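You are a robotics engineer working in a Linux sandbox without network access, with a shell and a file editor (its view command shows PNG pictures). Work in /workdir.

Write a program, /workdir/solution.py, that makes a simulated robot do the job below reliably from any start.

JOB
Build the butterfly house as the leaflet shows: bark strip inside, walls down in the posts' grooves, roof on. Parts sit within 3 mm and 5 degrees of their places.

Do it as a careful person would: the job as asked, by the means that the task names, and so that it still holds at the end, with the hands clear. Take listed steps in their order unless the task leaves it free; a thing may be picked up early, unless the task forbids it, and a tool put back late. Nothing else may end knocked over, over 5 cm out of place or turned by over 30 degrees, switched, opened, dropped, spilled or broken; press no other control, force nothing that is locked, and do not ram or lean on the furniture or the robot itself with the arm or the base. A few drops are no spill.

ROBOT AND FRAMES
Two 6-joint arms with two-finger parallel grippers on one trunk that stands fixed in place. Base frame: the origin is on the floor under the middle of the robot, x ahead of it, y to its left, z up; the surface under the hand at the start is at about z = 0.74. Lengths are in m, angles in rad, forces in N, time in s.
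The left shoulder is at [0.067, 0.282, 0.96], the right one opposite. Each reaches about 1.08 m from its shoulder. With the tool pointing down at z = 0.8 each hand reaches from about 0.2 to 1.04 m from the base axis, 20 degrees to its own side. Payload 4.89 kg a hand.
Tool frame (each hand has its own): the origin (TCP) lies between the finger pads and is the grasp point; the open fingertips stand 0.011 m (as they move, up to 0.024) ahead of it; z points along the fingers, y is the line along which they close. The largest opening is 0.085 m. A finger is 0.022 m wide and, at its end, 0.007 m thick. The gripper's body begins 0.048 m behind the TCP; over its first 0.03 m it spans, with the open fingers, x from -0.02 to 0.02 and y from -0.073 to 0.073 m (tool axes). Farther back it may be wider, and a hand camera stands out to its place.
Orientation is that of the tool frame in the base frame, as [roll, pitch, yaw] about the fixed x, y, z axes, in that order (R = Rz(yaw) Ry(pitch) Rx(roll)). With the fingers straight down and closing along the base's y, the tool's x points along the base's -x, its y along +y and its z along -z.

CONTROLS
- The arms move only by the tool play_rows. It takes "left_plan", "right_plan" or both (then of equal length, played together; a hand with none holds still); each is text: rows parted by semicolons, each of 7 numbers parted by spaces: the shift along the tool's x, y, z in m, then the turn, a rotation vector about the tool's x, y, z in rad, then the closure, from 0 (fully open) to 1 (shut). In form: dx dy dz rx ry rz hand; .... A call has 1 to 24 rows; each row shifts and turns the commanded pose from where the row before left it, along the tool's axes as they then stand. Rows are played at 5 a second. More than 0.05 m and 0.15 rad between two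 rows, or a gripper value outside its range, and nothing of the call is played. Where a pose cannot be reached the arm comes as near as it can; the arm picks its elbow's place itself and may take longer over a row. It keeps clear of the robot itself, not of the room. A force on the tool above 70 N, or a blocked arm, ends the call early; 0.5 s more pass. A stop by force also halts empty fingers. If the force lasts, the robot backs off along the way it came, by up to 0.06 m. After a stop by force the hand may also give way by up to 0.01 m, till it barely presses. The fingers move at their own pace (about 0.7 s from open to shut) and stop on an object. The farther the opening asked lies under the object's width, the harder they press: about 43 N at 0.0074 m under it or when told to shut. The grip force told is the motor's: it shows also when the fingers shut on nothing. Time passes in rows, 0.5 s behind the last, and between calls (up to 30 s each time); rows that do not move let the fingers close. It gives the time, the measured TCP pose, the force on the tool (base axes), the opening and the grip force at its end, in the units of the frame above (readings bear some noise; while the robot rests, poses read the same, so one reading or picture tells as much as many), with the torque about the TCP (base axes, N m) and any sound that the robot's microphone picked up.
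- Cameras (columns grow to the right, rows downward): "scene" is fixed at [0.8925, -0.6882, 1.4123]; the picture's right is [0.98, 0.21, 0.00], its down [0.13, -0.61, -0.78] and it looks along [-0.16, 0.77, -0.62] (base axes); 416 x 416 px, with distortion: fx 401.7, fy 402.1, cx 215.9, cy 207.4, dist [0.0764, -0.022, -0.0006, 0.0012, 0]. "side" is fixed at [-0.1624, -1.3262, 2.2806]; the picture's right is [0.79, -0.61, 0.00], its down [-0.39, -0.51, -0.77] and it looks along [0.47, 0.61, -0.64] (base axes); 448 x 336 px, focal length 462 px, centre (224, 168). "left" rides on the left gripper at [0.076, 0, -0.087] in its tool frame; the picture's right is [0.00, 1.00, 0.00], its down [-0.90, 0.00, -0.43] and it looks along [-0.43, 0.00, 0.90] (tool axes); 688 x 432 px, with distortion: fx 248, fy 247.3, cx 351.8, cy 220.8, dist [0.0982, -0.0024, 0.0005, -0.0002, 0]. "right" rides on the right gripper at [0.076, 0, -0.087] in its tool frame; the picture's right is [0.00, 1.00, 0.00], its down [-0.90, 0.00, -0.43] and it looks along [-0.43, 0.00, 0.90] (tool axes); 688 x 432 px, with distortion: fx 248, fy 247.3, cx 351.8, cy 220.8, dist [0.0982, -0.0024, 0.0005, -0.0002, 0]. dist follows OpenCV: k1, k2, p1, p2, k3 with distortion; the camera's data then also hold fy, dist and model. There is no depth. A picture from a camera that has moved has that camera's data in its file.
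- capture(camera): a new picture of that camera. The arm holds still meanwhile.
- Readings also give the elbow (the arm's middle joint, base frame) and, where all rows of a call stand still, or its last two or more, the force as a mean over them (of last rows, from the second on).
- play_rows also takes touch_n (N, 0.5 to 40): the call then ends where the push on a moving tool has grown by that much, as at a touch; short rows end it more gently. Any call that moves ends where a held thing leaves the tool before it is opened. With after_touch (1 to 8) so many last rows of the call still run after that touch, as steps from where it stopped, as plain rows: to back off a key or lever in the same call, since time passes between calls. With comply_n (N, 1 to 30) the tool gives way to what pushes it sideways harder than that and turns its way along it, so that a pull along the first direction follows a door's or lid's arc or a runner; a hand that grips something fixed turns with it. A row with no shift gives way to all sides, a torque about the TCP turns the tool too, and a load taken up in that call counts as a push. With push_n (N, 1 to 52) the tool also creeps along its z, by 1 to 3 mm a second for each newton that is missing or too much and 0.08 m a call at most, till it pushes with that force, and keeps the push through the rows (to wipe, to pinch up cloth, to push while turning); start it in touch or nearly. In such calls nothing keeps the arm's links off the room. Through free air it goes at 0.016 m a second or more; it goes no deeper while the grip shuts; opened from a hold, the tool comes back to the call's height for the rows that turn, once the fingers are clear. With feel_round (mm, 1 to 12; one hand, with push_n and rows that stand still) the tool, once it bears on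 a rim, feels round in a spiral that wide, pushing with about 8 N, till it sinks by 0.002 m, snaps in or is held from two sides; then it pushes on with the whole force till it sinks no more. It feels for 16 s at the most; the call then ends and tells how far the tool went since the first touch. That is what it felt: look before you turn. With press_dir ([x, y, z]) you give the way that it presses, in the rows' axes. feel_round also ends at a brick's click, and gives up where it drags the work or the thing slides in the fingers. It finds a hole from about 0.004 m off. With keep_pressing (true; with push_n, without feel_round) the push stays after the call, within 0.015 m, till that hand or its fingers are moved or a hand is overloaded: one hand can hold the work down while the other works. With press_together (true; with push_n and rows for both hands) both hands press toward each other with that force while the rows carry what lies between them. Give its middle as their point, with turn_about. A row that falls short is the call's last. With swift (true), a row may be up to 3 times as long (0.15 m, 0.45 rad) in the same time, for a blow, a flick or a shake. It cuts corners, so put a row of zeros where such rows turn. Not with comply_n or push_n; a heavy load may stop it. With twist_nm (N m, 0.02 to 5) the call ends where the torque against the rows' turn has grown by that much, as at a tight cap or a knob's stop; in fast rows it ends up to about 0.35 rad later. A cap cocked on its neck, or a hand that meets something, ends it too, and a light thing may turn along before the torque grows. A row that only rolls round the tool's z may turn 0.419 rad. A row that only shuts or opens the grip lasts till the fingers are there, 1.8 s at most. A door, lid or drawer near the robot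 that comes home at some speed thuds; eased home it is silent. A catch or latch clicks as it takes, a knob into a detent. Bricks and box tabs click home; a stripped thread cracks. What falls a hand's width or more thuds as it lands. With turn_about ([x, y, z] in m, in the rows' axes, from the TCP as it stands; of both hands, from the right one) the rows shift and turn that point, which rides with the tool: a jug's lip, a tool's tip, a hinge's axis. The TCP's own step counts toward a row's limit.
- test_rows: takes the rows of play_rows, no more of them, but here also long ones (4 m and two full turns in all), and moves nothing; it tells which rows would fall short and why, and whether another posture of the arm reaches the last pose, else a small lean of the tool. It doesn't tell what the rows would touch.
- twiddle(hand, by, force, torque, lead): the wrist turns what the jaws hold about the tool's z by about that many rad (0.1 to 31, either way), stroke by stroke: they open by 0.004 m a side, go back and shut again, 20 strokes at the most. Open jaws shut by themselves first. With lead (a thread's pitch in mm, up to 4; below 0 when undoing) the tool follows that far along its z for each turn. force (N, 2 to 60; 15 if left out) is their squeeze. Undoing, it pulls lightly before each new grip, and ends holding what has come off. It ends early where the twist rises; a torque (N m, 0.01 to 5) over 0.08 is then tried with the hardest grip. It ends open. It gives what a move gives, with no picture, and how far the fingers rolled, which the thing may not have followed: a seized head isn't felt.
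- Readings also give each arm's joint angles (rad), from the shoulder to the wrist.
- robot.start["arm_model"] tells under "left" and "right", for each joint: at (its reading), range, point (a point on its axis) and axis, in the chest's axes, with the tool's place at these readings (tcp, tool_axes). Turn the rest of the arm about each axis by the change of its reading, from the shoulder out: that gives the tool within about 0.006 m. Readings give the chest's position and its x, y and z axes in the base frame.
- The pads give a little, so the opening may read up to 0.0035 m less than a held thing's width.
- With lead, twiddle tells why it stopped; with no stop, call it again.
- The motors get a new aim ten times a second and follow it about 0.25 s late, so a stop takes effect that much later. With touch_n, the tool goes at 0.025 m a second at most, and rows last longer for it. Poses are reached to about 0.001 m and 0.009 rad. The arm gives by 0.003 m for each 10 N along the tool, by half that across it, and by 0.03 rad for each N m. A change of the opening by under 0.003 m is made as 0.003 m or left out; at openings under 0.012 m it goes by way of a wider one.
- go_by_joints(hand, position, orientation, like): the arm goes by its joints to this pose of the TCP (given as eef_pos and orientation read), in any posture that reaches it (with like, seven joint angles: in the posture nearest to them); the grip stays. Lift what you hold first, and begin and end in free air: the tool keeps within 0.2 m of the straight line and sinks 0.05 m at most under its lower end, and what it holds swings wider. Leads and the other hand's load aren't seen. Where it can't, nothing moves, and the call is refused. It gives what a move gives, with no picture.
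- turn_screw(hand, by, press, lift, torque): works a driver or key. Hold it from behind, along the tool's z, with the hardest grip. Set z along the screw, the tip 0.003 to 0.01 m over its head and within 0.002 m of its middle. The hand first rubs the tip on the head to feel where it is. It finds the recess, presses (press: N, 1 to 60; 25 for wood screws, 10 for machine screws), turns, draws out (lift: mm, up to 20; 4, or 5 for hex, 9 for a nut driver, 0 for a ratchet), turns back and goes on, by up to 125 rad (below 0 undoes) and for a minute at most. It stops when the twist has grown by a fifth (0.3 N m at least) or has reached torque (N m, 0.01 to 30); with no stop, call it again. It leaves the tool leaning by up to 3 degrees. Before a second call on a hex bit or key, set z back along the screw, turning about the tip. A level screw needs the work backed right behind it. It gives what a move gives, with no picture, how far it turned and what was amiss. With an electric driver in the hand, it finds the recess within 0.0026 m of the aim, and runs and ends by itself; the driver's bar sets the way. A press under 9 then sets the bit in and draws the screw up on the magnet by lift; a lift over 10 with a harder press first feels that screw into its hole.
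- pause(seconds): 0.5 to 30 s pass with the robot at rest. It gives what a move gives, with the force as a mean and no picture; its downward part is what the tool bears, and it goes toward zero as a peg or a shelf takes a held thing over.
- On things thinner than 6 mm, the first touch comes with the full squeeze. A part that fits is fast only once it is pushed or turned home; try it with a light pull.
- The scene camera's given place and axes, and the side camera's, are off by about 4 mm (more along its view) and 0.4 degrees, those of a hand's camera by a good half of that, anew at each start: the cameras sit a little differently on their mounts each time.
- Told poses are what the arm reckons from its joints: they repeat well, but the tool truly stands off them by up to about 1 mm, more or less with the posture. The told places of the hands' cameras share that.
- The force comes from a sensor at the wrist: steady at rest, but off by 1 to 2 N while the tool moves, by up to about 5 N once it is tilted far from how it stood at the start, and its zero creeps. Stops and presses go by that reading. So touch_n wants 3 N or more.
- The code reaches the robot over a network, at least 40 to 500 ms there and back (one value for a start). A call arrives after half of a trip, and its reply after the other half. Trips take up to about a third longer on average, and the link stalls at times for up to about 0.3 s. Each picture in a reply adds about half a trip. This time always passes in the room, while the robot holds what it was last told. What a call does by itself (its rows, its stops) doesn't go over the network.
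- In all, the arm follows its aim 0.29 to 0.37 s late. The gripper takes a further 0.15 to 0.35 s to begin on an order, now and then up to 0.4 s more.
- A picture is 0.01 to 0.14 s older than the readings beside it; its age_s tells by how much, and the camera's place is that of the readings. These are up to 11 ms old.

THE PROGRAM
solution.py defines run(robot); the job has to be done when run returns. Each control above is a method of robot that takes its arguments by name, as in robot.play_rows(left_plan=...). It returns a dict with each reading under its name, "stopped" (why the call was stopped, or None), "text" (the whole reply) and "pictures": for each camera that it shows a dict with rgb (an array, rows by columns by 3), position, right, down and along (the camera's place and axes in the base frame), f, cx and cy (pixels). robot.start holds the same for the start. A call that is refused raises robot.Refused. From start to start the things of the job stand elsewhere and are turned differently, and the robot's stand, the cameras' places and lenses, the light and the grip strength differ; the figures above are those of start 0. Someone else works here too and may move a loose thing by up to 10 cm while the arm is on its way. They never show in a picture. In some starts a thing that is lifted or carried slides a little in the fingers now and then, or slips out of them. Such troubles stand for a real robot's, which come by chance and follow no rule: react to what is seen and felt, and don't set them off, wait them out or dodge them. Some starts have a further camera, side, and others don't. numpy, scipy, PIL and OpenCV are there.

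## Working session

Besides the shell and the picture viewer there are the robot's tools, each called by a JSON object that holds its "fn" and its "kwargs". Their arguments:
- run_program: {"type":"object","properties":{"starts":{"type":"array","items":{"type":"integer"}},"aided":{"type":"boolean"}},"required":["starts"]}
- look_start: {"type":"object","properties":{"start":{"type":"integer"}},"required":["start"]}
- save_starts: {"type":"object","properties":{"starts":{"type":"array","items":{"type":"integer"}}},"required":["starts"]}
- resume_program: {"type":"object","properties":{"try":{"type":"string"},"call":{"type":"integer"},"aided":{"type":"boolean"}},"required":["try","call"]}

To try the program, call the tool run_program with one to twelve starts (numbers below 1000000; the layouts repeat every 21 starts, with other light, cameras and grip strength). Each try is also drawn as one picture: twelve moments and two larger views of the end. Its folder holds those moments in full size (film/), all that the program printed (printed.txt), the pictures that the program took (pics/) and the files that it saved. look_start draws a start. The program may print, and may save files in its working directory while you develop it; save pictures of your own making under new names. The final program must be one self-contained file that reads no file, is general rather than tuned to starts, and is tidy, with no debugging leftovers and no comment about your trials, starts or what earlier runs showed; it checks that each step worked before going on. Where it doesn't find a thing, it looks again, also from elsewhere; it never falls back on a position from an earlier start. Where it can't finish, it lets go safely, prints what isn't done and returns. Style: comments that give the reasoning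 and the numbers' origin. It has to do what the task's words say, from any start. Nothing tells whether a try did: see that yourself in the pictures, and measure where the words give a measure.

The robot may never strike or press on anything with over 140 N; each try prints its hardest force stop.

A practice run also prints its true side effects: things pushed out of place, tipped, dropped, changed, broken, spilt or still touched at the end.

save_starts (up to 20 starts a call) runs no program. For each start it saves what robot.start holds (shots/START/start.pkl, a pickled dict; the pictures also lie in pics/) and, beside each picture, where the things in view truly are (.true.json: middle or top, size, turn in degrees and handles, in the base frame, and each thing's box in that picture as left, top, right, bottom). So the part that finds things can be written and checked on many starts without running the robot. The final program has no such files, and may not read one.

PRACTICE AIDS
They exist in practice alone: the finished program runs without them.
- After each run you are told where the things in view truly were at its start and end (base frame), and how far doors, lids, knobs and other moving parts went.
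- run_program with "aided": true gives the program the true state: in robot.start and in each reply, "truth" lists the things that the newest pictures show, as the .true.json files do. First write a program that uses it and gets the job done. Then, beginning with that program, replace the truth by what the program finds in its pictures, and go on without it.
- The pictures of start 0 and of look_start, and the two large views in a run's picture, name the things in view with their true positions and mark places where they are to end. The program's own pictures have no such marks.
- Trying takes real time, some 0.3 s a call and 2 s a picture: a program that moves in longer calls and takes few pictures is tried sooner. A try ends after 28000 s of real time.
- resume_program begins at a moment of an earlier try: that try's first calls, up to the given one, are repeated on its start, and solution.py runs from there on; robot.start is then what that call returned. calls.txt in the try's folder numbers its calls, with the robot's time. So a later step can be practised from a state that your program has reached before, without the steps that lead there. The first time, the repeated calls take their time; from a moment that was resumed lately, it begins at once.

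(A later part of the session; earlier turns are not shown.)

```bash
cd /workdir; mkdir -p tmp; python3 -c "
import json,glob,pickle
for s in range(21):
    st=pickle.load(open(f'shots/{s}/start.pkl','rb'))
    T={}
    th=[]
    for f in sorted(glob.glob(f'shots/{s}/pics/*.true.json')):
        t=json.load(open(f))['things']
        if len(t)>len(th): th=t
    print('START',s,st['left_eef_pos'],st['right_eef_pos'],st['chest position'],list(st['pictures']), st['pictures']['scene']['position'])
    for t in th: print('   ',t['name'],t['centre'],t['size'],t['yaw'],t['foot_top_z'])
"
```

```text
START 0 [0.7161, 0.3208, 0.9975] [0.6851, -0.3217, 1.0558] [-0.0, 0.0, 0.9601] ['scene', 'right', 'left', 'side'] [ 0.8925 -0.6882  1.4123]
    cedar floor board [0.692, -0.128, 0.75] [0.15, 0.15, 0.02] -171.0 [0.74, 0.76]
    grooved post [0.907, 0.353, 0.822] [0.024, 0.024, 0.135] 80.0 [0.755, 0.89]
    grooved post [0.897, 0.299, 0.822] [0.024, 0.024, 0.135] 170.0 [0.755, 0.89]
    grooved post [0.887, 0.245, 0.822] [0.024, 0.024, 0.135] 80.0 [0.755, 0.89]
    grooved post [0.877, 0.191, 0.822] [0.024, 0.024, 0.135] -10.0 [0.755, 0.89]
    bark strip [0.971, 0.344, 0.792] [0.04, 0.012, 0.105] 119.0 [0.74, 0.845]
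    yellow wall panel [0.852, -0.127, 0.807] [0.079, 0.006, 0.119] -102.0 [0.748, 0.867]
    green wall panel [0.827, -0.245, 0.807] [0.079, 0.006, 0.119] -102.0 [0.748, 0.867]
    green wall panel [0.96, -0.15, 0.807] [0.079, 0.006, 0.119] -102.0 [0.748, 0.867]
    blue wall panel [0.934, -0.268, 0.807] [0.079, 0.006, 0.119] -102.0 [0.748, 0.867]
    red roof [0.708, 0.226, 0.778] [0.144, 0.144, 0.077] 126.0 [0.74, 0.817]
    post holder [0.886, 0.24, 0.755] [0.28, 0.07, 0.03] -100.0 [0.74, 0.77]
    wall holder [0.893, -0.197, 0.755] [0.23, 0.15, 0.03] -102.0 [0.74, 0.77]
START 1 [0.542, 0.1443, 1.0348] [0.5468, -0.3667, 1.0115] [0.0, 0.0001, 0.9597] ['scene', 'right', 'left', 'side'] [ 0.6894 -0.803   1.5267]
    cedar floor board [0.836, -0.126, 0.75] [0.15, 0.15, 0.02] 87.0 [0.74, 0.76]
    grooved post [0.89, 0.261, 0.822] [0.024, 0.024, 0.135] 105.0 [0.755, 0.89]
    grooved post [0.905, 0.208, 0.822] [0.024, 0.024, 0.135] -165.0 [0.755, 0.89]
    grooved post [0.919, 0.155, 0.822] [0.024, 0.024, 0.135] 105.0 [0.755, 0.89]
    grooved post [0.934, 0.102, 0.822] [0.024, 0.024, 0.135] 15.0 [0.755, 0.89]
    bark strip [0.712, -0.148, 0.792] [0.04, 0.012, 0.105] 106.0 [0.74, 0.845]
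    yellow wall panel [0.701, -0.412, 0.807] [0.079, 0.006, 0.119] -75.0 [0.748, 0.867]
    green wall panel [0.731, -0.528, 0.807] [0.079, 0.006, 0.119] -75.0 [0.748, 0.867]
    green wall panel [0.807, -0.384, 0.807] [0.079, 0.006, 0.119] -75.0 [0.748, 0.867]
    blue wall panel [0.837, -0.5, 0.807] [0.079, 0.006, 0.119] -75.0 [0.748, 0.867]
    red roof [0.743, 0.098, 0.778] [0.144, 0.144, 0.077] -82.0 [0.74, 0.817]
    wall holder [0.769, -0.456, 0.755] [0.23, 0.15, 0.03] -75.0 [0.74, 0.77]
START 2 [0.6348, 0.3077, 1.0099] [0.4927, -0.2674, 1.0957] [-0.0001, -0.0002, 0.9599] ['scene', 'right', 'left', 'side'] [ 0.503  -0.7246  1.4555]
    cedar floor board [0.79, -0.114, 0.75] [0.15, 0.15, 0.02] 83.0 [0.74, 0.76]
    grooved post [0.903, 0.38, 0.822] [0.024, 0.024, 0.135] 104.0 [0.755, 0.89]
    grooved post [0.916, 0.326, 0.822] [0.024, 0.024, 0.135] -166.0 [0.755, 0.89]
    grooved post [0.929, 0.273, 0.822] [0.024, 0.024, 0.135] 104.0 [0.755, 0.89]
    grooved post [0.943, 0.219, 0.822] [0.024, 0.024, 0.135] 14.0 [0.755, 0.89]
    bark strip [0.933, 0.029, 0.792] [0.04, 0.012, 0.105] 95.0 [0.74, 0.845]
    yellow wall panel [0.75, -0.311, 0.807] [0.079, 0.006, 0.119] -86.0 [0.748, 0.867]
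    green wall panel [0.758, -0.431, 0.807] [0.079, 0.006, 0.119] -86.0 [0.748, 0.867]
    green wall panel [0.86, -0.304, 0.807] [0.079, 0.006, 0.119] -86.0 [0.748, 0.867]
    blue wall panel [0.868, -0.424, 0.807] [0.079, 0.006, 0.119] -86.0 [0.748, 0.867]
    red roof [0.734, 0.21, 0.778] [0.144, 0.144, 0.077] 102.0 [0.74, 0.817]
    post holder [0.931, 0.268, 0.755] [0.28, 0.07, 0.03] -76.0 [0.74, 0.77]
START 3 [0.7159, 0.3268, 1.0149] [0.4188, -0.6032, 1.0184] [-0.0, -0.0, 0.9601] ['scene', 'right', 'left', 'side'] [ 0.0755 -0.6801  2.0114]
    cedar floor board [0.719, 0.004, 0.75] [0.15, 0.15, 0.02] -5.0 [0.74, 0.76]
    grooved post [0.897, 0.355, 0.822] [0.024, 0.024, 0.135] 93.0 [0.755, 0.89]
    grooved post [0.9, 0.3, 0.822] [0.024, 0.024, 0.135] -177.0 [0.755, 0.89]
    grooved post [0.902, 0.245, 0.822] [0.024, 0.024, 0.135] 93.0 [0.755, 0.89]
    grooved post [0.905, 0.19, 0.822] [0.024, 0.024, 0.135] 3.0 [0.755, 0.89]
    bark strip [0.922, 0.044, 0.792] [0.04, 0.012, 0.105] -134.0 [0.74, 0.845]
    yellow wall panel [0.797, -0.28, 0.807] [0.079, 0.006, 0.119] -83.0 [0.748, 0.867]
    green wall panel [0.81, -0.399, 0.807] [0.079, 0.006, 0.119] -83.0 [0.748, 0.867]
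    green wall panel [0.906, -0.268, 0.807] [0.079, 0.006, 0.119] -83.0 [0.748, 0.867]
    blue wall panel [0.92, -0.387, 0.807] [0.079, 0.006, 0.119] -83.0 [0.748, 0.867]
    red roof [0.737, 0.203, 0.778] [0.144, 0.144, 0.077] 14.0 [0.74, 0.817]
    post holder [0.902, 0.24, 0.755] [0.28, 0.07, 0.03] -87.0 [0.74, 0.77]
START 4 [0.5442, 0.2955, 1.0348] [0.643, -0.2938, 1.085] [-0.0001, 0.0, 0.9601] ['scene', 'right', 'left', 'side'] [0.4817 0.5978 1.4725]
    cedar floor board [0.73, -0.008, 0.75] [0.15, 0.15, 0.02] -119.0 [0.74, 0.76]
    grooved post [0.902, 0.337, 0.822] [0.024, 0.024, 0.135] 99.0 [0.755, 0.89]
    grooved post [0.911, 0.282, 0.822] [0.024, 0.024, 0.135] -171.0 [0.755, 0.89]
    grooved post [0.92, 0.228, 0.822] [0.024, 0.024, 0.135] 99.0 [0.755, 0.89]
    grooved post [0.929, 0.174, 0.822] [0.024, 0.024, 0.135] 9.0 [0.755, 0.89]
    bark strip [1.019, 0.093, 0.792] [0.04, 0.012, 0.105] 141.0 [0.74, 0.845]
    yellow wall panel [0.824, -0.215, 0.807] [0.079, 0.006, 0.119] -100.0 [0.748, 0.867]
    green wall panel [0.804, -0.333, 0.807] [0.079, 0.006, 0.119] -100.0 [0.748, 0.867]
    green wall panel [0.933, -0.233, 0.807] [0.079, 0.006, 0.119] -100.0 [0.748, 0.867]
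    blue wall panel [0.913, -0.352, 0.807] [0.079, 0.006, 0.119] -100.0 [0.748, 0.867]
    red roof [0.726, 0.3, 0.778] [0.144, 0.144, 0.077] 12.0 [0.74, 0.817]
    wall holder [0.868, -0.283, 0.755] [0.23, 0.15, 0.03] -100.0 [0.74, 0.77]
START 5 [0.3667, 0.6564, 1.0357] [0.5441, -0.1338, 1.0721] [-0.0001, -0.0001, 0.9599] ['scene', 'right', 'left', 'side'] [0.4923 0.8415 1.7211]
    cedar floor board [0.802, 0.038, 0.75] [0.15, 0.15, 0.02] -162.0 [0.74, 0.76]
    grooved post [0.899, 0.489, 0.822] [0.024, 0.024, 0.135] 98.0 [0.755, 0.89]
    grooved post [0.907, 0.435, 0.822] [0.024, 0.024, 0.135] -172.0 [0.755, 0.89]
    grooved post [0.914, 0.38, 0.822] [0.024, 0.024, 0.135] 98.0 [0.755, 0.89]
    grooved post [0.922, 0.326, 0.822] [0.024, 0.024, 0.135] 8.0 [0.755, 0.89]
    bark strip [1.026, 0.338, 0.792] [0.04, 0.012, 0.105] 122.0 [0.74, 0.845]
    yellow wall panel [0.781, -0.175, 0.807] [0.079, 0.006, 0.119] -93.0 [0.748, 0.867]
    green wall panel [0.775, -0.295, 0.807] [0.079, 0.006, 0.119] -93.0 [0.748, 0.867]
    green wall panel [0.891, -0.181, 0.807] [0.079, 0.006, 0.119] -93.0 [0.748, 0.867]
    blue wall panel [0.885, -0.301, 0.807] [0.079, 0.006, 0.119] -93.0 [0.748, 0.867]
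    red roof [0.752, 0.297, 0.778] [0.144, 0.144, 0.077] 69.0 [0.74, 0.817]
    wall holder [0.833, -0.238, 0.755] [0.23, 0.15, 0.03] -93.0 [0.74, 0.77]
START 6 [0.682, 0.1969, 1.0167] [0.672, -0.3498, 0.9989] [-0.0001, -0.0002, 0.9598] ['scene', 'right', 'left', 'side'] [ 0.7415 -0.6674  1.4714]
    cedar floor board [0.869, -0.091, 0.75] [0.15, 0.15, 0.02] 87.0 [0.74, 0.76]
    grooved post [0.89, 0.298, 0.822] [0.024, 0.024, 0.135] 95.0 [0.755, 0.89]
    grooved post [0.895, 0.243, 0.822] [0.024, 0.024, 0.135] -175.0 [0.755, 0.89]
    grooved post [0.9, 0.188, 0.822] [0.024, 0.024, 0.135] 95.0 [0.755, 0.89]
    grooved post [0.905, 0.133, 0.822] [0.024, 0.024, 0.135] 5.0 [0.755, 0.89]
    bark strip [0.986, 0.07, 0.792] [0.04, 0.012, 0.105] 33.0 [0.74, 0.845]
    yellow wall panel [0.815, -0.25, 0.807] [0.079, 0.006, 0.119] -93.0 [0.748, 0.867]
    green wall panel [0.809, -0.37, 0.807] [0.079, 0.006, 0.119] -93.0 [0.748, 0.867]
    green wall panel [0.925, -0.255, 0.807] [0.079, 0.006, 0.119] -93.0 [0.748, 0.867]
    blue wall panel [0.919, -0.375, 0.807] [0.079, 0.006, 0.119] -93.0 [0.748, 0.867]
    red roof [0.739, 0.133, 0.778] [0.144, 0.144, 0.077] 29.0 [0.74, 0.817]
    wall holder [0.867, -0.312, 0.755] [0.23, 0.15, 0.03] -93.0 [0.74, 0.77]
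    post holder [0.9, 0.183, 0.755] [0.28, 0.07, 0.03] -85.0 [0.74, 0.77]
START 7 [0.586, 0.17, 1.0206] [0.6308, -0.4158, 1.0345] [0.0001, 0.0001, 0.96] ['scene', 'right', 'left', 'side'] [0.688  0.3802 1.6377]
    cedar floor board [0.731, -0.095, 0.75] [0.15, 0.15, 0.02] -155.0 [0.74, 0.76]
    grooved post [0.925, 0.221, 0.822] [0.024, 0.024, 0.135] 85.0 [0.755, 0.89]
    grooved post [0.921, 0.166, 0.822] [0.024, 0.024, 0.135] 175.0 [0.755, 0.89]
    grooved post [0.916, 0.111, 0.822] [0.024, 0.024, 0.135] 85.0 [0.755, 0.89]
    grooved post [0.912, 0.057, 0.822] [0.024, 0.024, 0.135] -5.0 [0.755, 0.89]
    bark strip [0.874, -0.209, 0.792] [0.04, 0.012, 0.105] 141.0 [0.74, 0.845]
    yellow wall panel [0.8, -0.37, 0.807] [0.079, 0.006, 0.119] -67.0 [0.748, 0.867]
    green wall panel [0.848, -0.48, 0.807] [0.079, 0.006, 0.119] -67.0 [0.748, 0.867]
    green wall panel [0.901, -0.327, 0.807] [0.079, 0.006, 0.119] -67.0 [0.748, 0.867]
    blue wall panel [0.949, -0.437, 0.807] [0.079, 0.006, 0.119] -67.0 [0.748, 0.867]
    red roof [0.74, 0.168, 0.778] [0.144, 0.144, 0.077] -116.0 [0.74, 0.817]
    wall holder [0.874, -0.404, 0.755] [0.23, 0.15, 0.03] -67.0 [0.74, 0.77]
    post holder [0.916, 0.106, 0.755] [0.28, 0.07, 0.03] -95.0 [0.74, 0.77]
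START 8 [0.5817, 0.3156, 1.0869] [0.6941, -0.2486, 1.0178] [0.0, -0.0, 0.96] ['scene', 'right', 'left', 'side'] [0.9141 0.6157 1.5518]
    cedar floor board [0.769, -0.032, 0.75] [0.15, 0.15, 0.02] 77.0 [0.74, 0.76]
    grooved post [0.915, 0.354, 0.822] [0.024, 0.024, 0.135] 106.0 [0.755, 0.89]
    grooved post [0.93, 0.301, 0.822] [0.024, 0.024, 0.135] -164.0 [0.755, 0.89]
    grooved post [0.945, 0.248, 0.822] [0.024, 0.024, 0.135] 106.0 [0.755, 0.89]
    grooved post [0.96, 0.195, 0.822] [0.024, 0.024, 0.135] 16.0 [0.755, 0.89]
    bark strip [0.839, 0.141, 0.792] [0.04, 0.012, 0.105] -143.0 [0.74, 0.845]
    yellow wall panel [0.692, -0.246, 0.807] [0.079, 0.006, 0.119] -85.0 [0.748, 0.867]
    green wall panel [0.703, -0.365, 0.807] [0.079, 0.006, 0.119] -85.0 [0.748, 0.867]
    green wall panel [0.802, -0.236, 0.807] [0.079, 0.006, 0.119] -85.0 [0.748, 0.867]
    blue wall panel [0.812, -0.356, 0.807] [0.079, 0.006, 0.119] -85.0 [0.748, 0.867]
    red roof [0.738, 0.299, 0.778] [0.144, 0.144, 0.077] -107.0 [0.74, 0.817]
    wall holder [0.752, -0.301, 0.755] [0.23, 0.15, 0.03] -85.0 [0.74, 0.77]
    leaflet [1.096, -0.173, 0.873] [0.42, 0.193, 0.265] -84.0 [0.74, 1.005]
START 9 [0.7193, 0.3665, 1.0152] [0.3992, -0.6161, 1.0204] [-0.0001, -0.0, 0.9601] ['scene', 'right', 'left', 'side'] [ 0.3935 -0.7291  1.7108]
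    cedar floor board [0.81, -0.057, 0.75] [0.15, 0.15, 0.02] 84.0 [0.74, 0.76]
    grooved post [0.931, 0.347, 0.822] [0.024, 0.024, 0.135] 86.0 [0.755, 0.89]
    grooved post [0.928, 0.292, 0.822] [0.024, 0.024, 0.135] 176.0 [0.755, 0.89]
    grooved post [0.924, 0.237, 0.822] [0.024, 0.024, 0.135] 86.0 [0.755, 0.89]
    grooved post [0.921, 0.183, 0.822] [0.024, 0.024, 0.135] -4.0 [0.755, 0.89]
    bark strip [0.665, 0.007, 0.792] [0.04, 0.012, 0.105] 35.0 [0.74, 0.845]
    yellow wall panel [0.888, -0.262, 0.807] [0.079, 0.006, 0.119] -106.0 [0.748, 0.867]
    green wall panel [0.854, -0.377, 0.807] [0.079, 0.006, 0.119] -106.0 [0.748, 0.867]
    green wall panel [0.993, -0.293, 0.807] [0.079, 0.006, 0.119] -106.0 [0.748, 0.867]
    blue wall panel [0.959, -0.409, 0.807] [0.079, 0.006, 0.119] -106.0 [0.748, 0.867]
    red roof [0.763, 0.151, 0.778] [0.144, 0.144, 0.077] -93.0 [0.74, 0.817]
    post holder [0.924, 0.232, 0.755] [0.28, 0.07, 0.03] -94.0 [0.74, 0.77]
START 10 [0.6696, 0.2779, 1.0465] [0.603, -0.2855, 1.0559] [0.0001, -0.0, 0.96] ['scene', 'right', 'left', 'side'] [ 0.5921 -0.5406  1.6263]
    cedar floor board [0.889, -0.119, 0.75] [0.15, 0.15, 0.02] -176.0 [0.74, 0.76]
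    grooved post [0.912, 0.266, 0.822] [0.024, 0.024, 0.135] 85.0 [0.755, 0.89]
    grooved post [0.908, 0.211, 0.822] [0.024, 0.024, 0.135] 175.0 [0.755, 0.89]
    grooved post [0.903, 0.156, 0.822] [0.024, 0.024, 0.135] 85.0 [0.755, 0.89]
    grooved post [0.898, 0.101, 0.822] [0.024, 0.024, 0.135] -5.0 [0.755, 0.89]
    bark strip [0.733, -0.03, 0.792] [0.04, 0.012, 0.105] -164.0 [0.74, 0.845]
    yellow wall panel [0.756, -0.304, 0.807] [0.079, 0.006, 0.119] -76.0 [0.748, 0.867]
    green wall panel [0.786, -0.42, 0.807] [0.079, 0.006, 0.119] -76.0 [0.748, 0.867]
    green wall panel [0.863, -0.277, 0.807] [0.079, 0.006, 0.119] -76.0 [0.748, 0.867]
    blue wall panel [0.893, -0.393, 0.807] [0.079, 0.006, 0.119] -76.0 [0.748, 0.867]
    red roof [0.737, 0.196, 0.778] [0.144, 0.144, 0.077] -175.0 [0.74, 0.817]
    wall holder [0.825, -0.349, 0.755] [0.23, 0.15, 0.03] -76.0 [0.74, 0.77]
    post holder [0.902, 0.151, 0.755] [0.28, 0.07, 0.03] -95.0 [0.74, 0.77]
START 11 [0.6833, 0.2109, 1.0266] [0.595, -0.2708, 1.0261] [0.0, -0.0002, 0.9599] ['scene', 'right', 'left', 'side'] [ 0.4536 -0.7373  1.392 ]
    cedar floor board [0.904, -0.127, 0.75] [0.15, 0.15, 0.02] 78.0 [0.74, 0.76]
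    grooved post [0.914, 0.252, 0.822] [0.024, 0.024, 0.135] 86.0 [0.755, 0.89]
    grooved post [0.91, 0.198, 0.822] [0.024, 0.024, 0.135] 176.0 [0.755, 0.89]
    grooved post [0.906, 0.143, 0.822] [0.024, 0.024, 0.135] 86.0 [0.755, 0.89]
    grooved post [0.903, 0.088, 0.822] [0.024, 0.024, 0.135] -4.0 [0.755, 0.89]
    bark strip [0.998, 0.0, 0.792] [0.04, 0.012, 0.105] -46.0 [0.74, 0.845]
    yellow wall panel [0.748, -0.331, 0.807] [0.079, 0.006, 0.119] -82.0 [0.748, 0.867]
    green wall panel [0.765, -0.45, 0.807] [0.079, 0.006, 0.119] -82.0 [0.748, 0.867]
    green wall panel [0.857, -0.316, 0.807] [0.079, 0.006, 0.119] -82.0 [0.748, 0.867]
    blue wall panel [0.874, -0.435, 0.807] [0.079, 0.006, 0.119] -82.0 [0.748, 0.867]
    red roof [0.724, 0.127, 0.778] [0.144, 0.144, 0.077] -163.0 [0.74, 0.817]
    post holder [0.906, 0.138, 0.755] [0.28, 0.07, 0.03] -94.0 [0.74, 0.77]
    wall holder [0.811, -0.383, 0.755] [0.23, 0.15, 0.03] -82.0 [0.74, 0.77]
START 12 [0.5569, 0.2444, 1.068] [0.7103, -0.2985, 1.0012] [0.0001, -0.0002, 0.9599] ['scene', 'right', 'left', 'side'] [ 0.6002 -1.0844  1.5032]
    cedar floor board [0.858, -0.047, 0.75] [0.15, 0.15, 0.02] -56.0 [0.74, 0.76]
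    grooved post [0.919, 0.366, 0.822] [0.024, 0.024, 0.135] 92.0 [0.755, 0.89]
    grooved post [0.922, 0.312, 0.822] [0.024, 0.024, 0.135] -178.0 [0.755, 0.89]
    grooved post [0.924, 0.257, 0.822] [0.024, 0.024, 0.135] 92.0 [0.755, 0.89]
    grooved post [0.926, 0.202, 0.822] [0.024, 0.024, 0.135] 2.0 [0.755, 0.89]
    bark strip [1.016, 0.196, 0.792] [0.04, 0.012, 0.105] 10.0 [0.74, 0.845]
    yellow wall panel [0.741, -0.247, 0.807] [0.079, 0.006, 0.119] -98.0 [0.748, 0.867]
    green wall panel [0.723, -0.366, 0.807] [0.079, 0.006, 0.119] -98.0 [0.748, 0.867]
    green wall panel [0.85, -0.263, 0.807] [0.079, 0.006, 0.119] -98.0 [0.748, 0.867]
    blue wall panel [0.832, -0.382, 0.807] [0.079, 0.006, 0.119] -98.0 [0.748, 0.867]
    red roof [0.744, 0.231, 0.778] [0.144, 0.144, 0.077] -40.0 [0.74, 0.817]
    wall holder [0.786, -0.315, 0.755] [0.23, 0.15, 0.03] -98.0 [0.74, 0.77]
START 13 [0.5927, 0.3605, 1.0317] [0.6036, -0.2463, 1.0494] [-0.0, -0.0001, 0.9601] ['scene', 'right', 'left', 'side'] [0.595  0.7838 1.4828]
    cedar floor board [0.754, 0.062, 0.75] [0.15, 0.15, 0.02] 129.0 [0.74, 0.76]
    grooved post [0.918, 0.355, 0.822] [0.024, 0.024, 0.135] 108.0 [0.755, 0.89]
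    grooved post [0.935, 0.303, 0.822] [0.024, 0.024, 0.135] -162.0 [0.755, 0.89]
    grooved post [0.952, 0.251, 0.822] [0.024, 0.024, 0.135] 108.0 [0.755, 0.89]
    grooved post [0.969, 0.198, 0.822] [0.024, 0.024, 0.135] 18.0 [0.755, 0.89]
    bark strip [0.856, 0.521, 0.792] [0.04, 0.012, 0.105] -23.0 [0.74, 0.845]
    yellow wall panel [0.858, -0.181, 0.807] [0.079, 0.006, 0.119] -118.0 [0.748, 0.867]
    green wall panel [0.802, -0.287, 0.807] [0.079, 0.006, 0.119] -118.0 [0.748, 0.867]
    green wall panel [0.955, -0.233, 0.807] [0.079, 0.006, 0.119] -118.0 [0.748, 0.867]
    blue wall panel [0.899, -0.338, 0.807] [0.079, 0.006, 0.119] -118.0 [0.748, 0.867]
    red roof [0.714, 0.305, 0.778] [0.144, 0.144, 0.077] -86.0 [0.74, 0.817]
    wall holder [0.878, -0.26, 0.755] [0.23, 0.15, 0.03] -118.0 [0.74, 0.77]
START 14 [0.6724, 0.3993, 1.0278] [0.6147, -0.133, 1.0591] [-0.0002, -0.0002, 0.96] ['scene', 'right', 'left', 'side'] [ 0.6083 -0.6682  1.3614]
    cedar floor board [0.871, 0.016, 0.75] [0.15, 0.15, 0.02] -13.0 [0.74, 0.76]
    grooved post [0.93, 0.402, 0.822] [0.024, 0.024, 0.135] 99.0 [0.755, 0.89]
    grooved post [0.938, 0.348, 0.822] [0.024, 0.024, 0.135] -171.0 [0.755, 0.89]
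    grooved post [0.947, 0.294, 0.822] [0.024, 0.024, 0.135] 99.0 [0.755, 0.89]
    grooved post [0.955, 0.239, 0.822] [0.024, 0.024, 0.135] 9.0 [0.755, 0.89]
    bark strip [0.676, 0.08, 0.792] [0.04, 0.012, 0.105] 84.0 [0.74, 0.845]
    yellow wall panel [0.81, -0.174, 0.807] [0.079, 0.006, 0.119] -100.0 [0.748, 0.867]
    green wall panel [0.789, -0.292, 0.807] [0.079, 0.006, 0.119] -100.0 [0.748, 0.867]
    green wall panel [0.918, -0.193, 0.807] [0.079, 0.006, 0.119] -100.0 [0.748, 0.867]
    blue wall panel [0.898, -0.311, 0.807] [0.079, 0.006, 0.119] -100.0 [0.748, 0.867]
    red roof [0.778, 0.348, 0.778] [0.144, 0.144, 0.077] -93.0 [0.74, 0.817]
    wall holder [0.854, -0.243, 0.755] [0.23, 0.15, 0.03] -100.0 [0.74, 0.77]
    post holder [0.947, 0.289, 0.755] [0.28, 0.07, 0.03] -81.0 [0.74, 0.77]
START 15 [0.5308, 0.1798, 1.0436] [0.547, -0.2598, 1.0386] [0.0002, -0.0001, 0.96] ['scene', 'right', 'left', 'side'] [0.5996 0.5692 1.5227]
    cedar floor board [0.759, -0.074, 0.75] [0.15, 0.15, 0.02] 3.0 [0.74, 0.76]
    grooved post [0.879, 0.338, 0.822] [0.024, 0.024, 0.135] 91.0 [0.755, 0.89]
    grooved post [0.881, 0.283, 0.822] [0.024, 0.024, 0.135] -179.0 [0.755, 0.89]
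    grooved post [0.882, 0.228, 0.822] [0.024, 0.024, 0.135] 91.0 [0.755, 0.89]
    grooved post [0.884, 0.173, 0.822] [0.024, 0.024, 0.135] 1.0 [0.755, 0.89]
    bark strip [0.876, 0.013, 0.792] [0.04, 0.012, 0.105] -178.0 [0.74, 0.845]
    yellow wall panel [0.812, -0.296, 0.807] [0.079, 0.006, 0.119] -57.0 [0.748, 0.867]
    green wall panel [0.878, -0.396, 0.807] [0.079, 0.006, 0.119] -57.0 [0.748, 0.867]
    green wall panel [0.904, -0.235, 0.807] [0.079, 0.006, 0.119] -57.0 [0.748, 0.867]
    blue wall panel [0.97, -0.336, 0.807] [0.079, 0.006, 0.119] -57.0 [0.748, 0.867]
    red roof [0.72, 0.183, 0.778] [0.144, 0.144, 0.077] 121.0 [0.74, 0.817]
    wall holder [0.891, -0.316, 0.755] [0.23, 0.15, 0.03] -57.0 [0.74, 0.77]
START 16 [0.5182, 0.2145, 1.012] [0.5733, -0.2721, 1.0465] [0.0, 0.0001, 0.96] ['scene', 'right', 'left', 'side'] [ 0.6003 -0.7718  1.4075]
    cedar floor board [0.821, -0.049, 0.75] [0.15, 0.15, 0.02] 156.0 [0.74, 0.76]
    grooved post [0.916, 0.34, 0.822] [0.024, 0.024, 0.135] 90.0 [0.755, 0.89]
    grooved post [0.916, 0.285, 0.822] [0.024, 0.024, 0.135] 180.0 [0.755, 0.89]
    grooved post [0.916, 0.23, 0.822] [0.024, 0.024, 0.135] 90.0 [0.755, 0.89]
    grooved post [0.916, 0.175, 0.822] [0.024, 0.024, 0.135] 0.0 [0.755, 0.89]
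    bark strip [0.991, 0.169, 0.792] [0.04, 0.012, 0.105] 14.0 [0.74, 0.845]
    yellow wall panel [0.805, -0.336, 0.807] [0.079, 0.006, 0.119] -59.0 [0.748, 0.867]
    green wall panel [0.868, -0.439, 0.807] [0.079, 0.006, 0.119] -59.0 [0.748, 0.867]
    green wall panel [0.899, -0.279, 0.807] [0.079, 0.006, 0.119] -59.0 [0.748, 0.867]
    blue wall panel [0.962, -0.382, 0.807] [0.079, 0.006, 0.119] -59.0 [0.748, 0.867]
    red roof [0.745, 0.213, 0.778] [0.144, 0.144, 0.077] -153.0 [0.74, 0.817]
    wall holder [0.884, -0.359, 0.755] [0.23, 0.15, 0.03] -59.0 [0.74, 0.77]
START 17 [0.5914, 0.3024, 1.029] [0.6316, -0.2563, 1.0603] [0.0002, -0.0001, 0.96] ['scene', 'right', 'left', 'side'] [0.5233 0.7582 1.9148]
    cedar floor board [0.813, -0.001, 0.75] [0.15, 0.15, 0.02] 66.0 [0.74, 0.76]
    grooved post [0.972, 0.374, 0.822] [0.024, 0.024, 0.135] 81.0 [0.755, 0.89]
    grooved post [0.963, 0.32, 0.822] [0.024, 0.024, 0.135] 171.0 [0.755, 0.89]
    grooved post [0.955, 0.265, 0.822] [0.024, 0.024, 0.135] 81.0 [0.755, 0.89]
    grooved post [0.947, 0.211, 0.822] [0.024, 0.024, 0.135] -9.0 [0.755, 0.89]
    bark strip [0.758, 0.183, 0.792] [0.04, 0.012, 0.105] -155.0 [0.74, 0.845]
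    yellow wall panel [0.741, -0.293, 0.807] [0.079, 0.006, 0.119] -89.0 [0.748, 0.867]
    green wall panel [0.743, -0.413, 0.807] [0.079, 0.006, 0.119] -89.0 [0.748, 0.867]
    green wall panel [0.851, -0.292, 0.807] [0.079, 0.006, 0.119] -89.0 [0.748, 0.867]
    blue wall panel [0.853, -0.412, 0.807] [0.079, 0.006, 0.119] -89.0 [0.748, 0.867]
    red roof [0.778, 0.349, 0.778] [0.144, 0.144, 0.077] -49.0 [0.74, 0.817]
    wall holder [0.797, -0.352, 0.755] [0.23, 0.15, 0.03] -89.0 [0.74, 0.77]
START 18 [0.5232, 0.202, 0.9881] [0.5596, -0.3143, 1.0344] [-0.0001, 0.0001, 0.96] ['scene', 'right', 'left', 'side'] [0.5202 0.595  1.3878]
    cedar floor board [0.747, -0.178, 0.75] [0.15, 0.15, 0.02] -176.0 [0.74, 0.76]
    grooved post [0.898, 0.265, 0.822] [0.024, 0.024, 0.135] 80.0 [0.755, 0.89]
    grooved post [0.888, 0.211, 0.822] [0.024, 0.024, 0.135] 170.0 [0.755, 0.89]
    grooved post [0.879, 0.156, 0.822] [0.024, 0.024, 0.135] 80.0 [0.755, 0.89]
    grooved post [0.87, 0.102, 0.822] [0.024, 0.024, 0.135] -10.0 [0.755, 0.89]
    bark strip [0.689, 0.026, 0.792] [0.04, 0.012, 0.105] 155.0 [0.74, 0.845]
    yellow wall panel [0.896, -0.23, 0.807] [0.079, 0.006, 0.119] -84.0 [0.748, 0.867]
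    green wall panel [0.907, -0.35, 0.807] [0.079, 0.006, 0.119] -84.0 [0.748, 0.867]
    green wall panel [1.005, -0.22, 0.807] [0.079, 0.006, 0.119] -84.0 [0.748, 0.867]
    blue wall panel [1.017, -0.339, 0.807] [0.079, 0.006, 0.119] -84.0 [0.748, 0.867]
    red roof [0.706, 0.13, 0.778] [0.144, 0.144, 0.077] 178.0 [0.74, 0.817]
    post holder [0.878, 0.151, 0.755] [0.28, 0.07, 0.03] -100.0 [0.74, 0.77]
START 19 [0.6877, 0.2839, 1.0596] [0.5664, -0.2618, 0.9914] [0.0002, 0.0, 0.96] ['scene', 'right', 'left', 'side'] [ 0.4563 -0.0447  1.7404]
    cedar floor board [0.715, -0.013, 0.75] [0.15, 0.15, 0.02] -84.0 [0.74, 0.76]
    grooved post [0.969, 0.307, 0.822] [0.024, 0.024, 0.135] 75.0 [0.755, 0.89]
    grooved post [0.955, 0.254, 0.822] [0.024, 0.024, 0.135] 165.0 [0.755, 0.89]
    grooved post [0.941, 0.201, 0.822] [0.024, 0.024, 0.135] 75.0 [0.755, 0.89]
    grooved post [0.927, 0.148, 0.822] [0.024, 0.024, 0.135] -15.0 [0.755, 0.89]
    bark strip [0.681, 0.106, 0.792] [0.04, 0.012, 0.105] 18.0 [0.74, 0.845]
    yellow wall panel [0.691, -0.246, 0.807] [0.079, 0.006, 0.119] -67.0 [0.748, 0.867]
    green wall panel [0.738, -0.356, 0.807] [0.079, 0.006, 0.119] -67.0 [0.748, 0.867]
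    green wall panel [0.792, -0.202, 0.807] [0.079, 0.006, 0.119] -67.0 [0.748, 0.867]
    blue wall panel [0.84, -0.313, 0.807] [0.079, 0.006, 0.119] -67.0 [0.748, 0.867]
    red roof [0.763, 0.267, 0.778] [0.144, 0.144, 0.077] -178.0 [0.74, 0.817]
    wall holder [0.765, -0.279, 0.755] [0.23, 0.15, 0.03] -67.0 [0.74, 0.77]
    post holder [0.94, 0.196, 0.755] [0.28, 0.07, 0.03] -105.0 [0.74, 0.77]
START 20 [0.4106, 0.6003, 1.0093] [0.6196, -0.3058, 1.0389] [0.0001, -0.0, 0.9601] ['scene', 'right', 'left', 'side'] [0.2835 0.8433 2.0409]
    cedar floor board [0.878, -0.091, 0.75] [0.15, 0.15, 0.02] 86.0 [0.74, 0.76]
    grooved post [0.901, 0.341, 0.822] [0.024, 0.024, 0.135] 97.0 [0.755, 0.89]
    grooved post [0.908, 0.286, 0.822] [0.024, 0.024, 0.135] -173.0 [0.755, 0.89]
    grooved post [0.914, 0.231, 0.822] [0.024, 0.024, 0.135] 97.0 [0.755, 0.89]
    grooved post [0.921, 0.177, 0.822] [0.024, 0.024, 0.135] 7.0 [0.755, 0.89]
    bark strip [0.819, 0.35, 0.792] [0.04, 0.012, 0.105] 68.0 [0.74, 0.845]
    yellow wall panel [0.782, -0.326, 0.807] [0.079, 0.006, 0.119] -61.0 [0.748, 0.867]
    green wall panel [0.84, -0.431, 0.807] [0.079, 0.006, 0.119] -61.0 [0.748, 0.867]
    green wall panel [0.878, -0.273, 0.807] [0.079, 0.006, 0.119] -61.0 [0.748, 0.867]
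    blue wall panel [0.936, -0.378, 0.807] [0.079, 0.006, 0.119] -61.0 [0.748, 0.867]
    red roof [0.727, 0.094, 0.778] [0.144, 0.144, 0.077] -75.0 [0.74, 0.817]
    wall holder [0.859, -0.352, 0.755] [0.23, 0.15, 0.03] -61.0 [0.74, 0.77]
```

```bash
cd /workdir; python3 -c "
import pickle,cv2,numpy as np
ims=[]
for s in range(21):
    st=pickle.load(open(f'shots/{s}/start.pkl','rb'))
    im=st['pictures']['scene']['rgb'][:,:,::-1].copy()
    print(s,im.shape, st['pictures']['left']['rgb'].shape, st['pictures']['left']['f'])
    im=cv2.resize(im,(416,416))
    cv2.putText(im,str(s),(5,20),0,0.7,(0,255,255),2)
    ims.append(im)
ims+= [ims[0]*0]*3
for k in range(2):
    cv2.imwrite(f'tmp/scene{k}.png',np.vstack([np.hstack(ims[k*12+r*4:k*12+r*4+4]) for r in range(3)]))
"
```

```text
0 (416, 416, 3) (432, 688, 3) 248.0
1 (416, 416, 3) (432, 688, 3) 248.0
2 (416, 416, 3) (432, 688, 3) 248.0
3 (416, 416, 3) (432, 688, 3) 248.0
4 (416, 416, 3) (432, 688, 3) 248.0
5 (416, 416, 3) (432, 688, 3) 248.0
6 (416, 416, 3) (432, 688, 3) 248.0
7 (416, 416, 3) (432, 688, 3) 248.0
8 (416, 416, 3) (432, 688, 3) 248.0
9 (416, 416, 3) (432, 688, 3) 248.0
10 (416, 416, 3) (432, 688, 3) 248.0
11 (416, 416, 3) (432, 688, 3) 248.0
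12 (416, 416, 3) (432, 688, 3) 248.0
13 (416, 416, 3) (432, 688, 3) 248.0
14 (416, 416, 3) (432, 688, 3) 248.0
15 (416, 416, 3) (432, 688, 3) 248.0
16 (416, 416, 3) (432, 688, 3) 248.0
17 (416, 416, 3) (432, 688, 3) 248.0
18 (416, 416, 3) (432, 688, 3) 248.0
19 (416, 416, 3) (432, 688, 3) 248.0
20 (416, 416, 3) (432, 688, 3) 248.0
```

View /workdir/tmp/scene0.png

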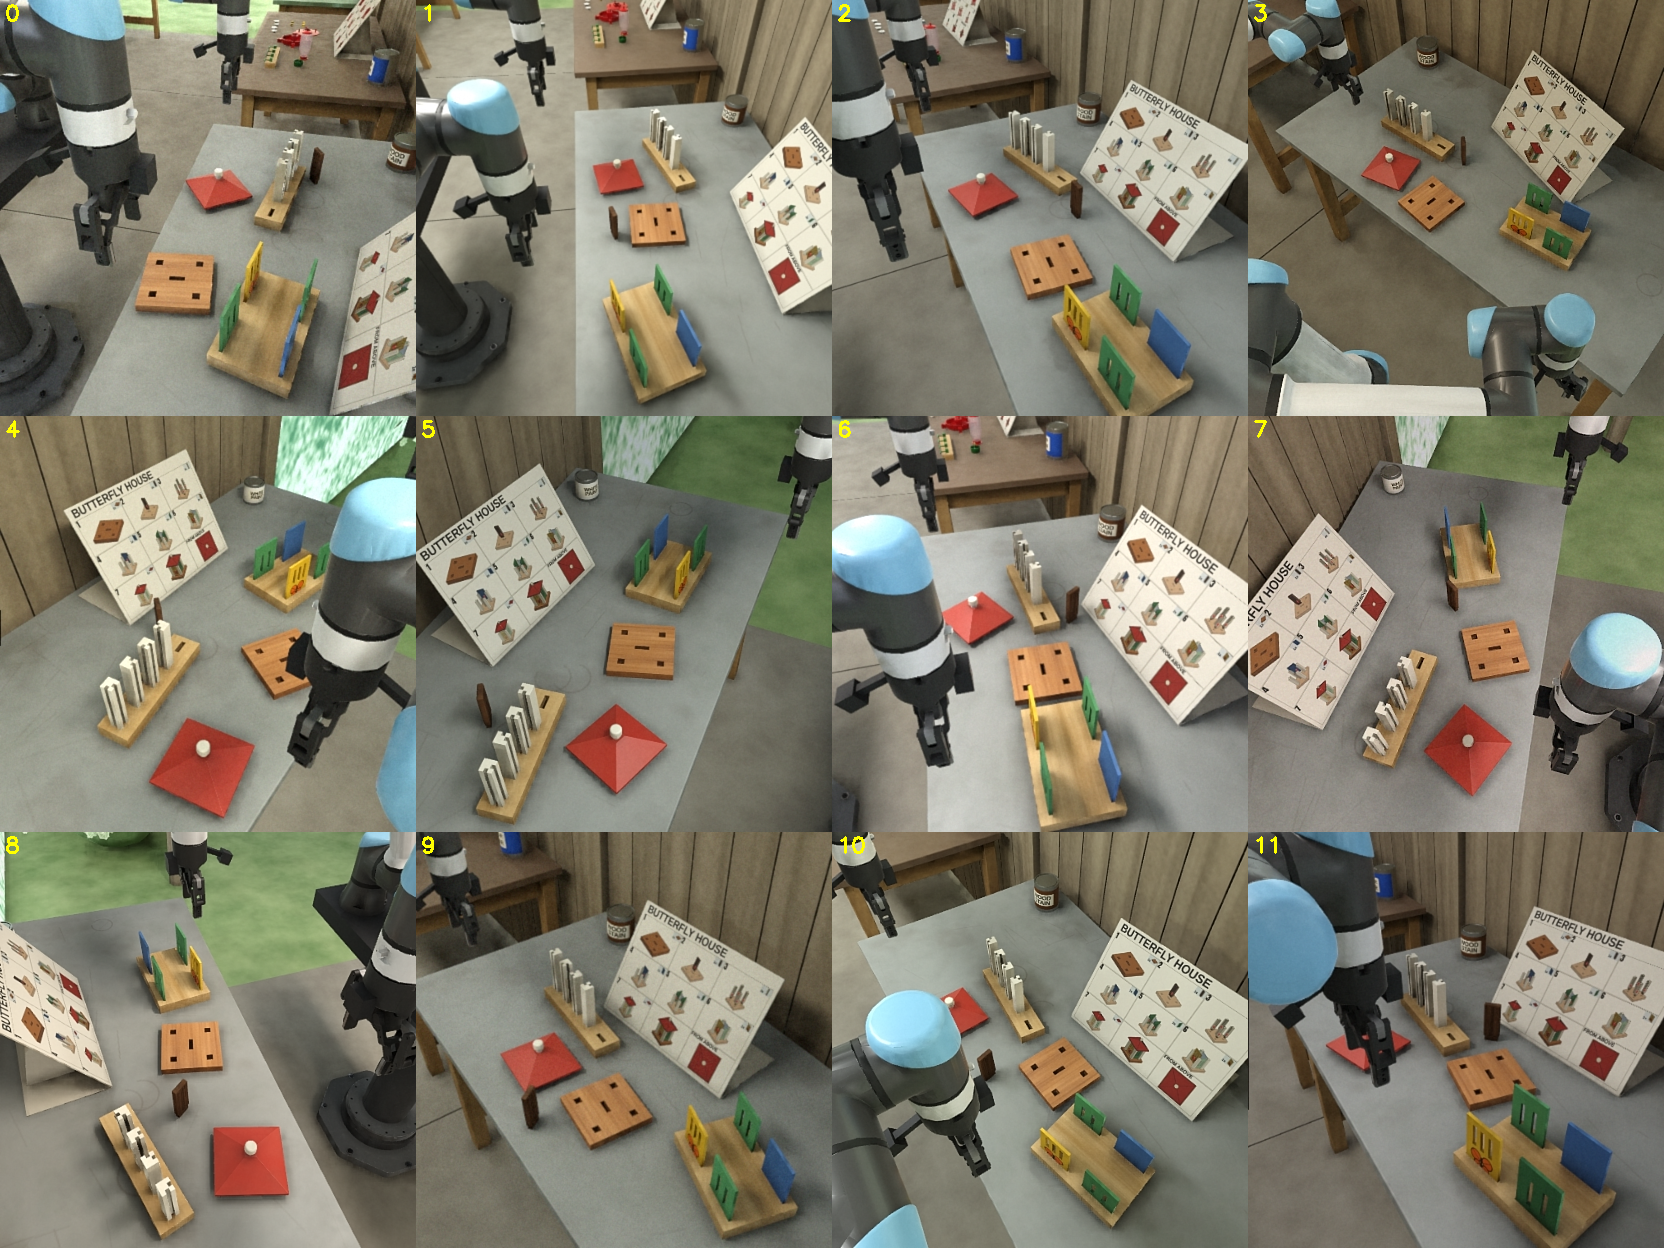

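View /workdir/tmp/scene1.png

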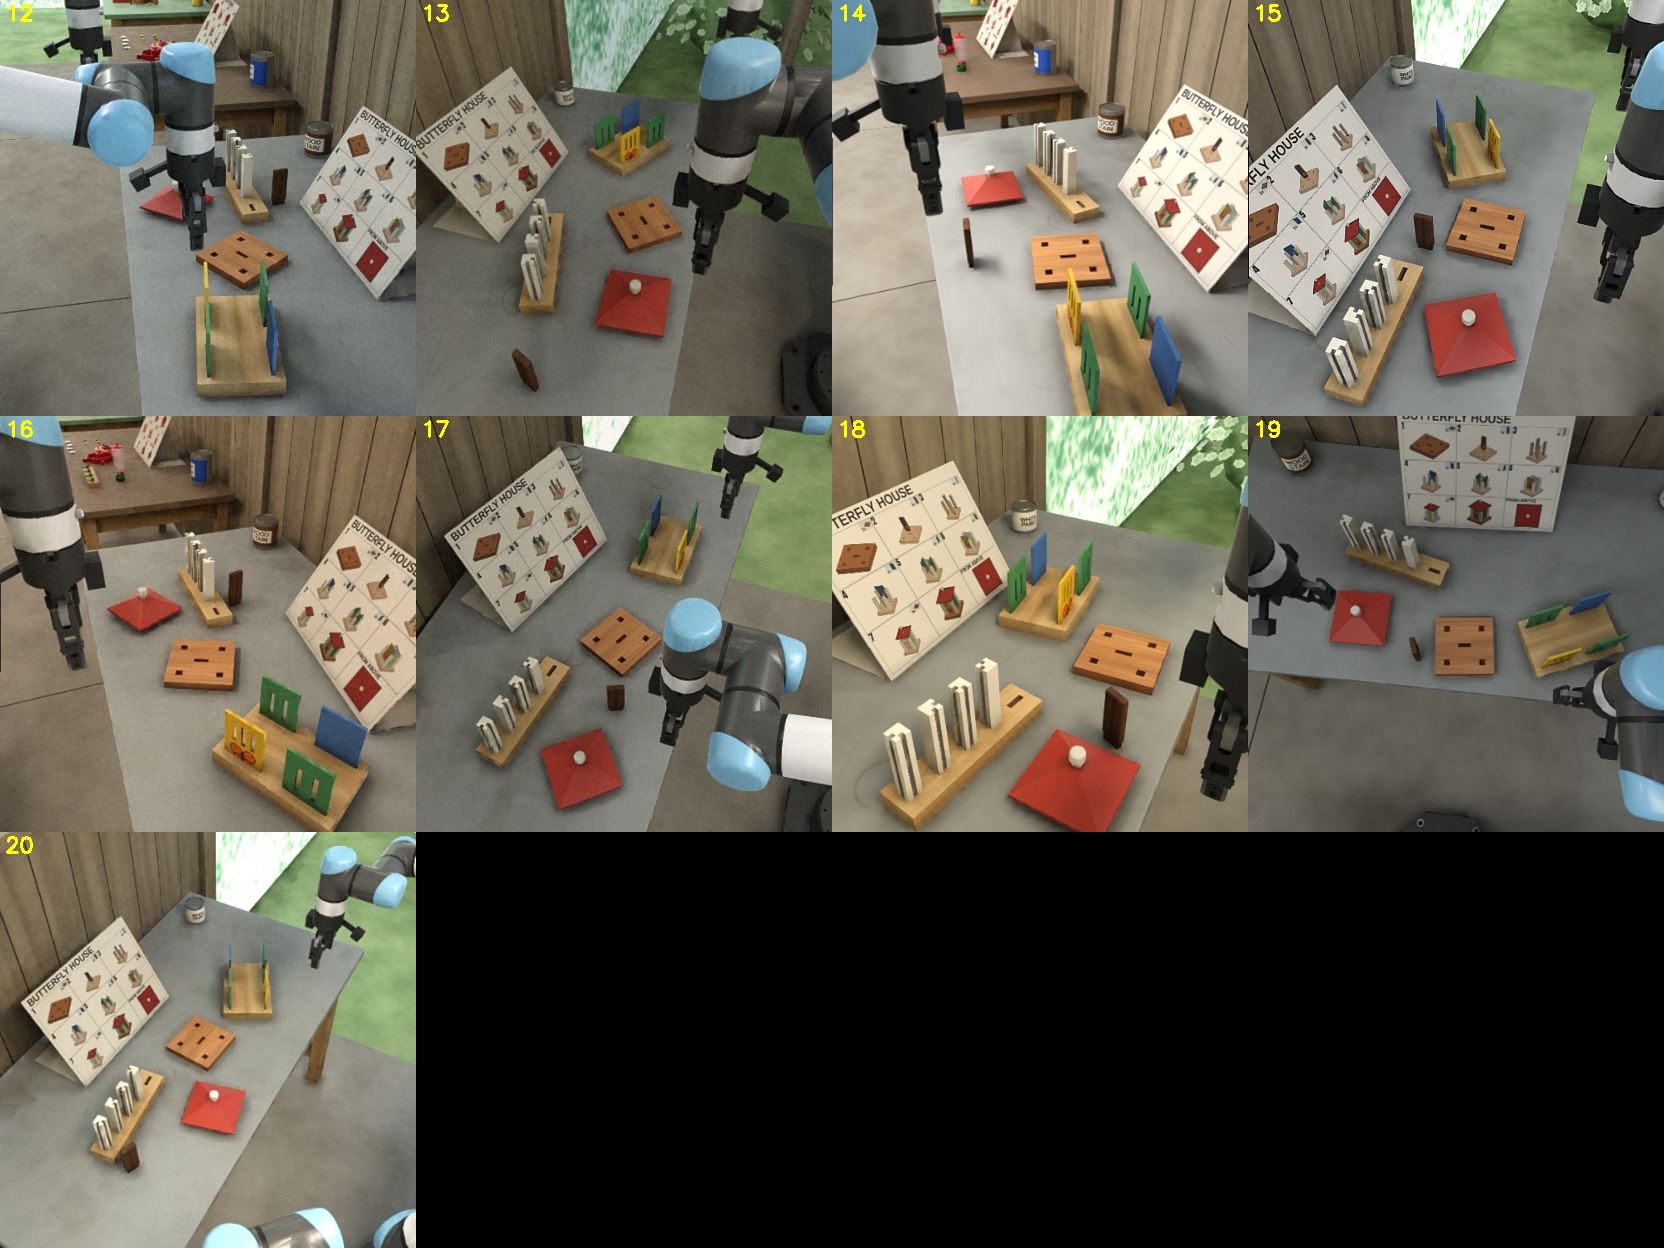

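```bash
cd /workdir; mkdir -p dev; cat > dev/mini.py <<'EOF'
import numpy as np, cv2, pickle, time
from scipy.spatial.transform import Rotation as Rot

def down(yaw):
    c, s = np.cos(yaw), np.sin(yaw)
    return np.array([[c,-s,0],[s,c,0],[0,0,1]]) @ np.diag([-1.,1,-1])

class Arm:
    def __init__(s, robot, side):
        s.robot, s.side = robot, side
        s.r = robot.start; s.c = 1 - s.r[side+'_opening']/0.085 if s.r[side+'_opening']<0.084 else 0.0
    @property
    def p(s): return np.array(s.r[s.side+'_eef_pos'])
    @property
    def R(s): return Rot.from_euler('xyz', s.r[s.side+'_orientation']).as_matrix()
    def rows(s, p, R, step=0.045, turn=0.14):
        p0, R0 = s.p, s.R
        rv = Rot.from_matrix(R0.T@R).as_rotvec()
        n = int(max(1, np.ceil(np.linalg.norm(p-p0)/step), np.ceil(np.linalg.norm(rv)/turn)))
        out=[]
        for i in range(n):
            Ri = R0@Rot.from_rotvec(rv*i/n).as_matrix()
            out.append([*(Ri.T@(p-p0)/n), *(rv/n), s.c])
        return out
    def play(s, rows, **kw):
        for i in range(0,len(rows),24):
            txt = '; '.join(' '.join('%.5f'%v for v in r) for r in rows[i:i+24])
            s.r = s.robot.play_rows(**{s.side+'_plan':txt}, **kw)
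            if s.r['stopped']: print('STOP', s.r['stopped']); break
        return s.r
    def go(s, p, R=None, step=0.045, **kw):
        p=np.array(p,float); R = s.R if R is None else R
        s.play(s.rows(p,R,step), **kw)
        print(s.side,'go',p.round(4),'err',((s.p-p)*1000).round(1), np.degrees(Rot.from_matrix(R@s.R.T).as_rotvec()).round(2), s.r[s.side+'_wrist_force'], 't', s.r['t'])
    def grip(s, w):
        s.c = float(np.clip(1-w/0.085,0,1))
        s.play([[0,0,0,0,0,0,s.c]]*2)
        print('grip',w,s.r[s.side+'_opening'],s.r[s.side+'_grasp_force'],s.r[s.side+'_wrist_force'])
    def shot(s):
        r = s.robot.capture(camera=s.side)
        return r
def cam_pose(eye, target, hint):
    """tool pose for camera at eye looking at target, picture's down near hint"""
    a = np.array(target,float)-eye; a/=np.linalg.norm(a)
    d = np.array(hint,float); d-=a*(a@d); d/=np.linalg.norm(d)
    r = np.cross(d,a)
    C = np.column_stack([r,d,a])
    Ct = np.column_stack([[0,1,0],[-0.9023,0,-0.4311],[-0.4311,0,0.9023]])
    R = C@Ct.T
    return np.array(eye)-R@[0.076,0,-0.087], R
EOF
cat dev/mini.py > solution.py; cat >> solution.py <<'EOF'
def run(robot):
    print(robot.start.keys())
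    print([ (t['name'],t['centre'],t['yaw']) for t in robot.start['truth']])
    A = Arm(robot,'right')
    c=np.array([1.096,-0.173,0.873]); y=np.radians(-84)
    u=np.array([np.cos(y),np.sin(y),0]); b=np.array([-np.sin(y),np.cos(y),0])
    t=np.radians(35)
    up=b*np.sin(t)+np.array([0,0,1])*np.cos(t); n=-b*np.cos(t)+np.array([0,0,1])*np.sin(t)
    A.go([0.7,-0.25,1.08])
    A.grip(0.085)
    p,R=cam_pose(c+n*0.3,c,up); A.go(p,R); r=A.shot(); print(r['text']); print(r.keys())
    for dv in (0.1,0.02,-0.05):
        for du in (-0.1,0.1):
            q=c+u*du+up*dv
            p,R=cam_pose(q+n*0.19,q,up); A.go(p,R); A.shot()
    print(A.r['text'], A.r.keys(), A.r['pictures'].keys())
EOF
```

```text
(no output)
```

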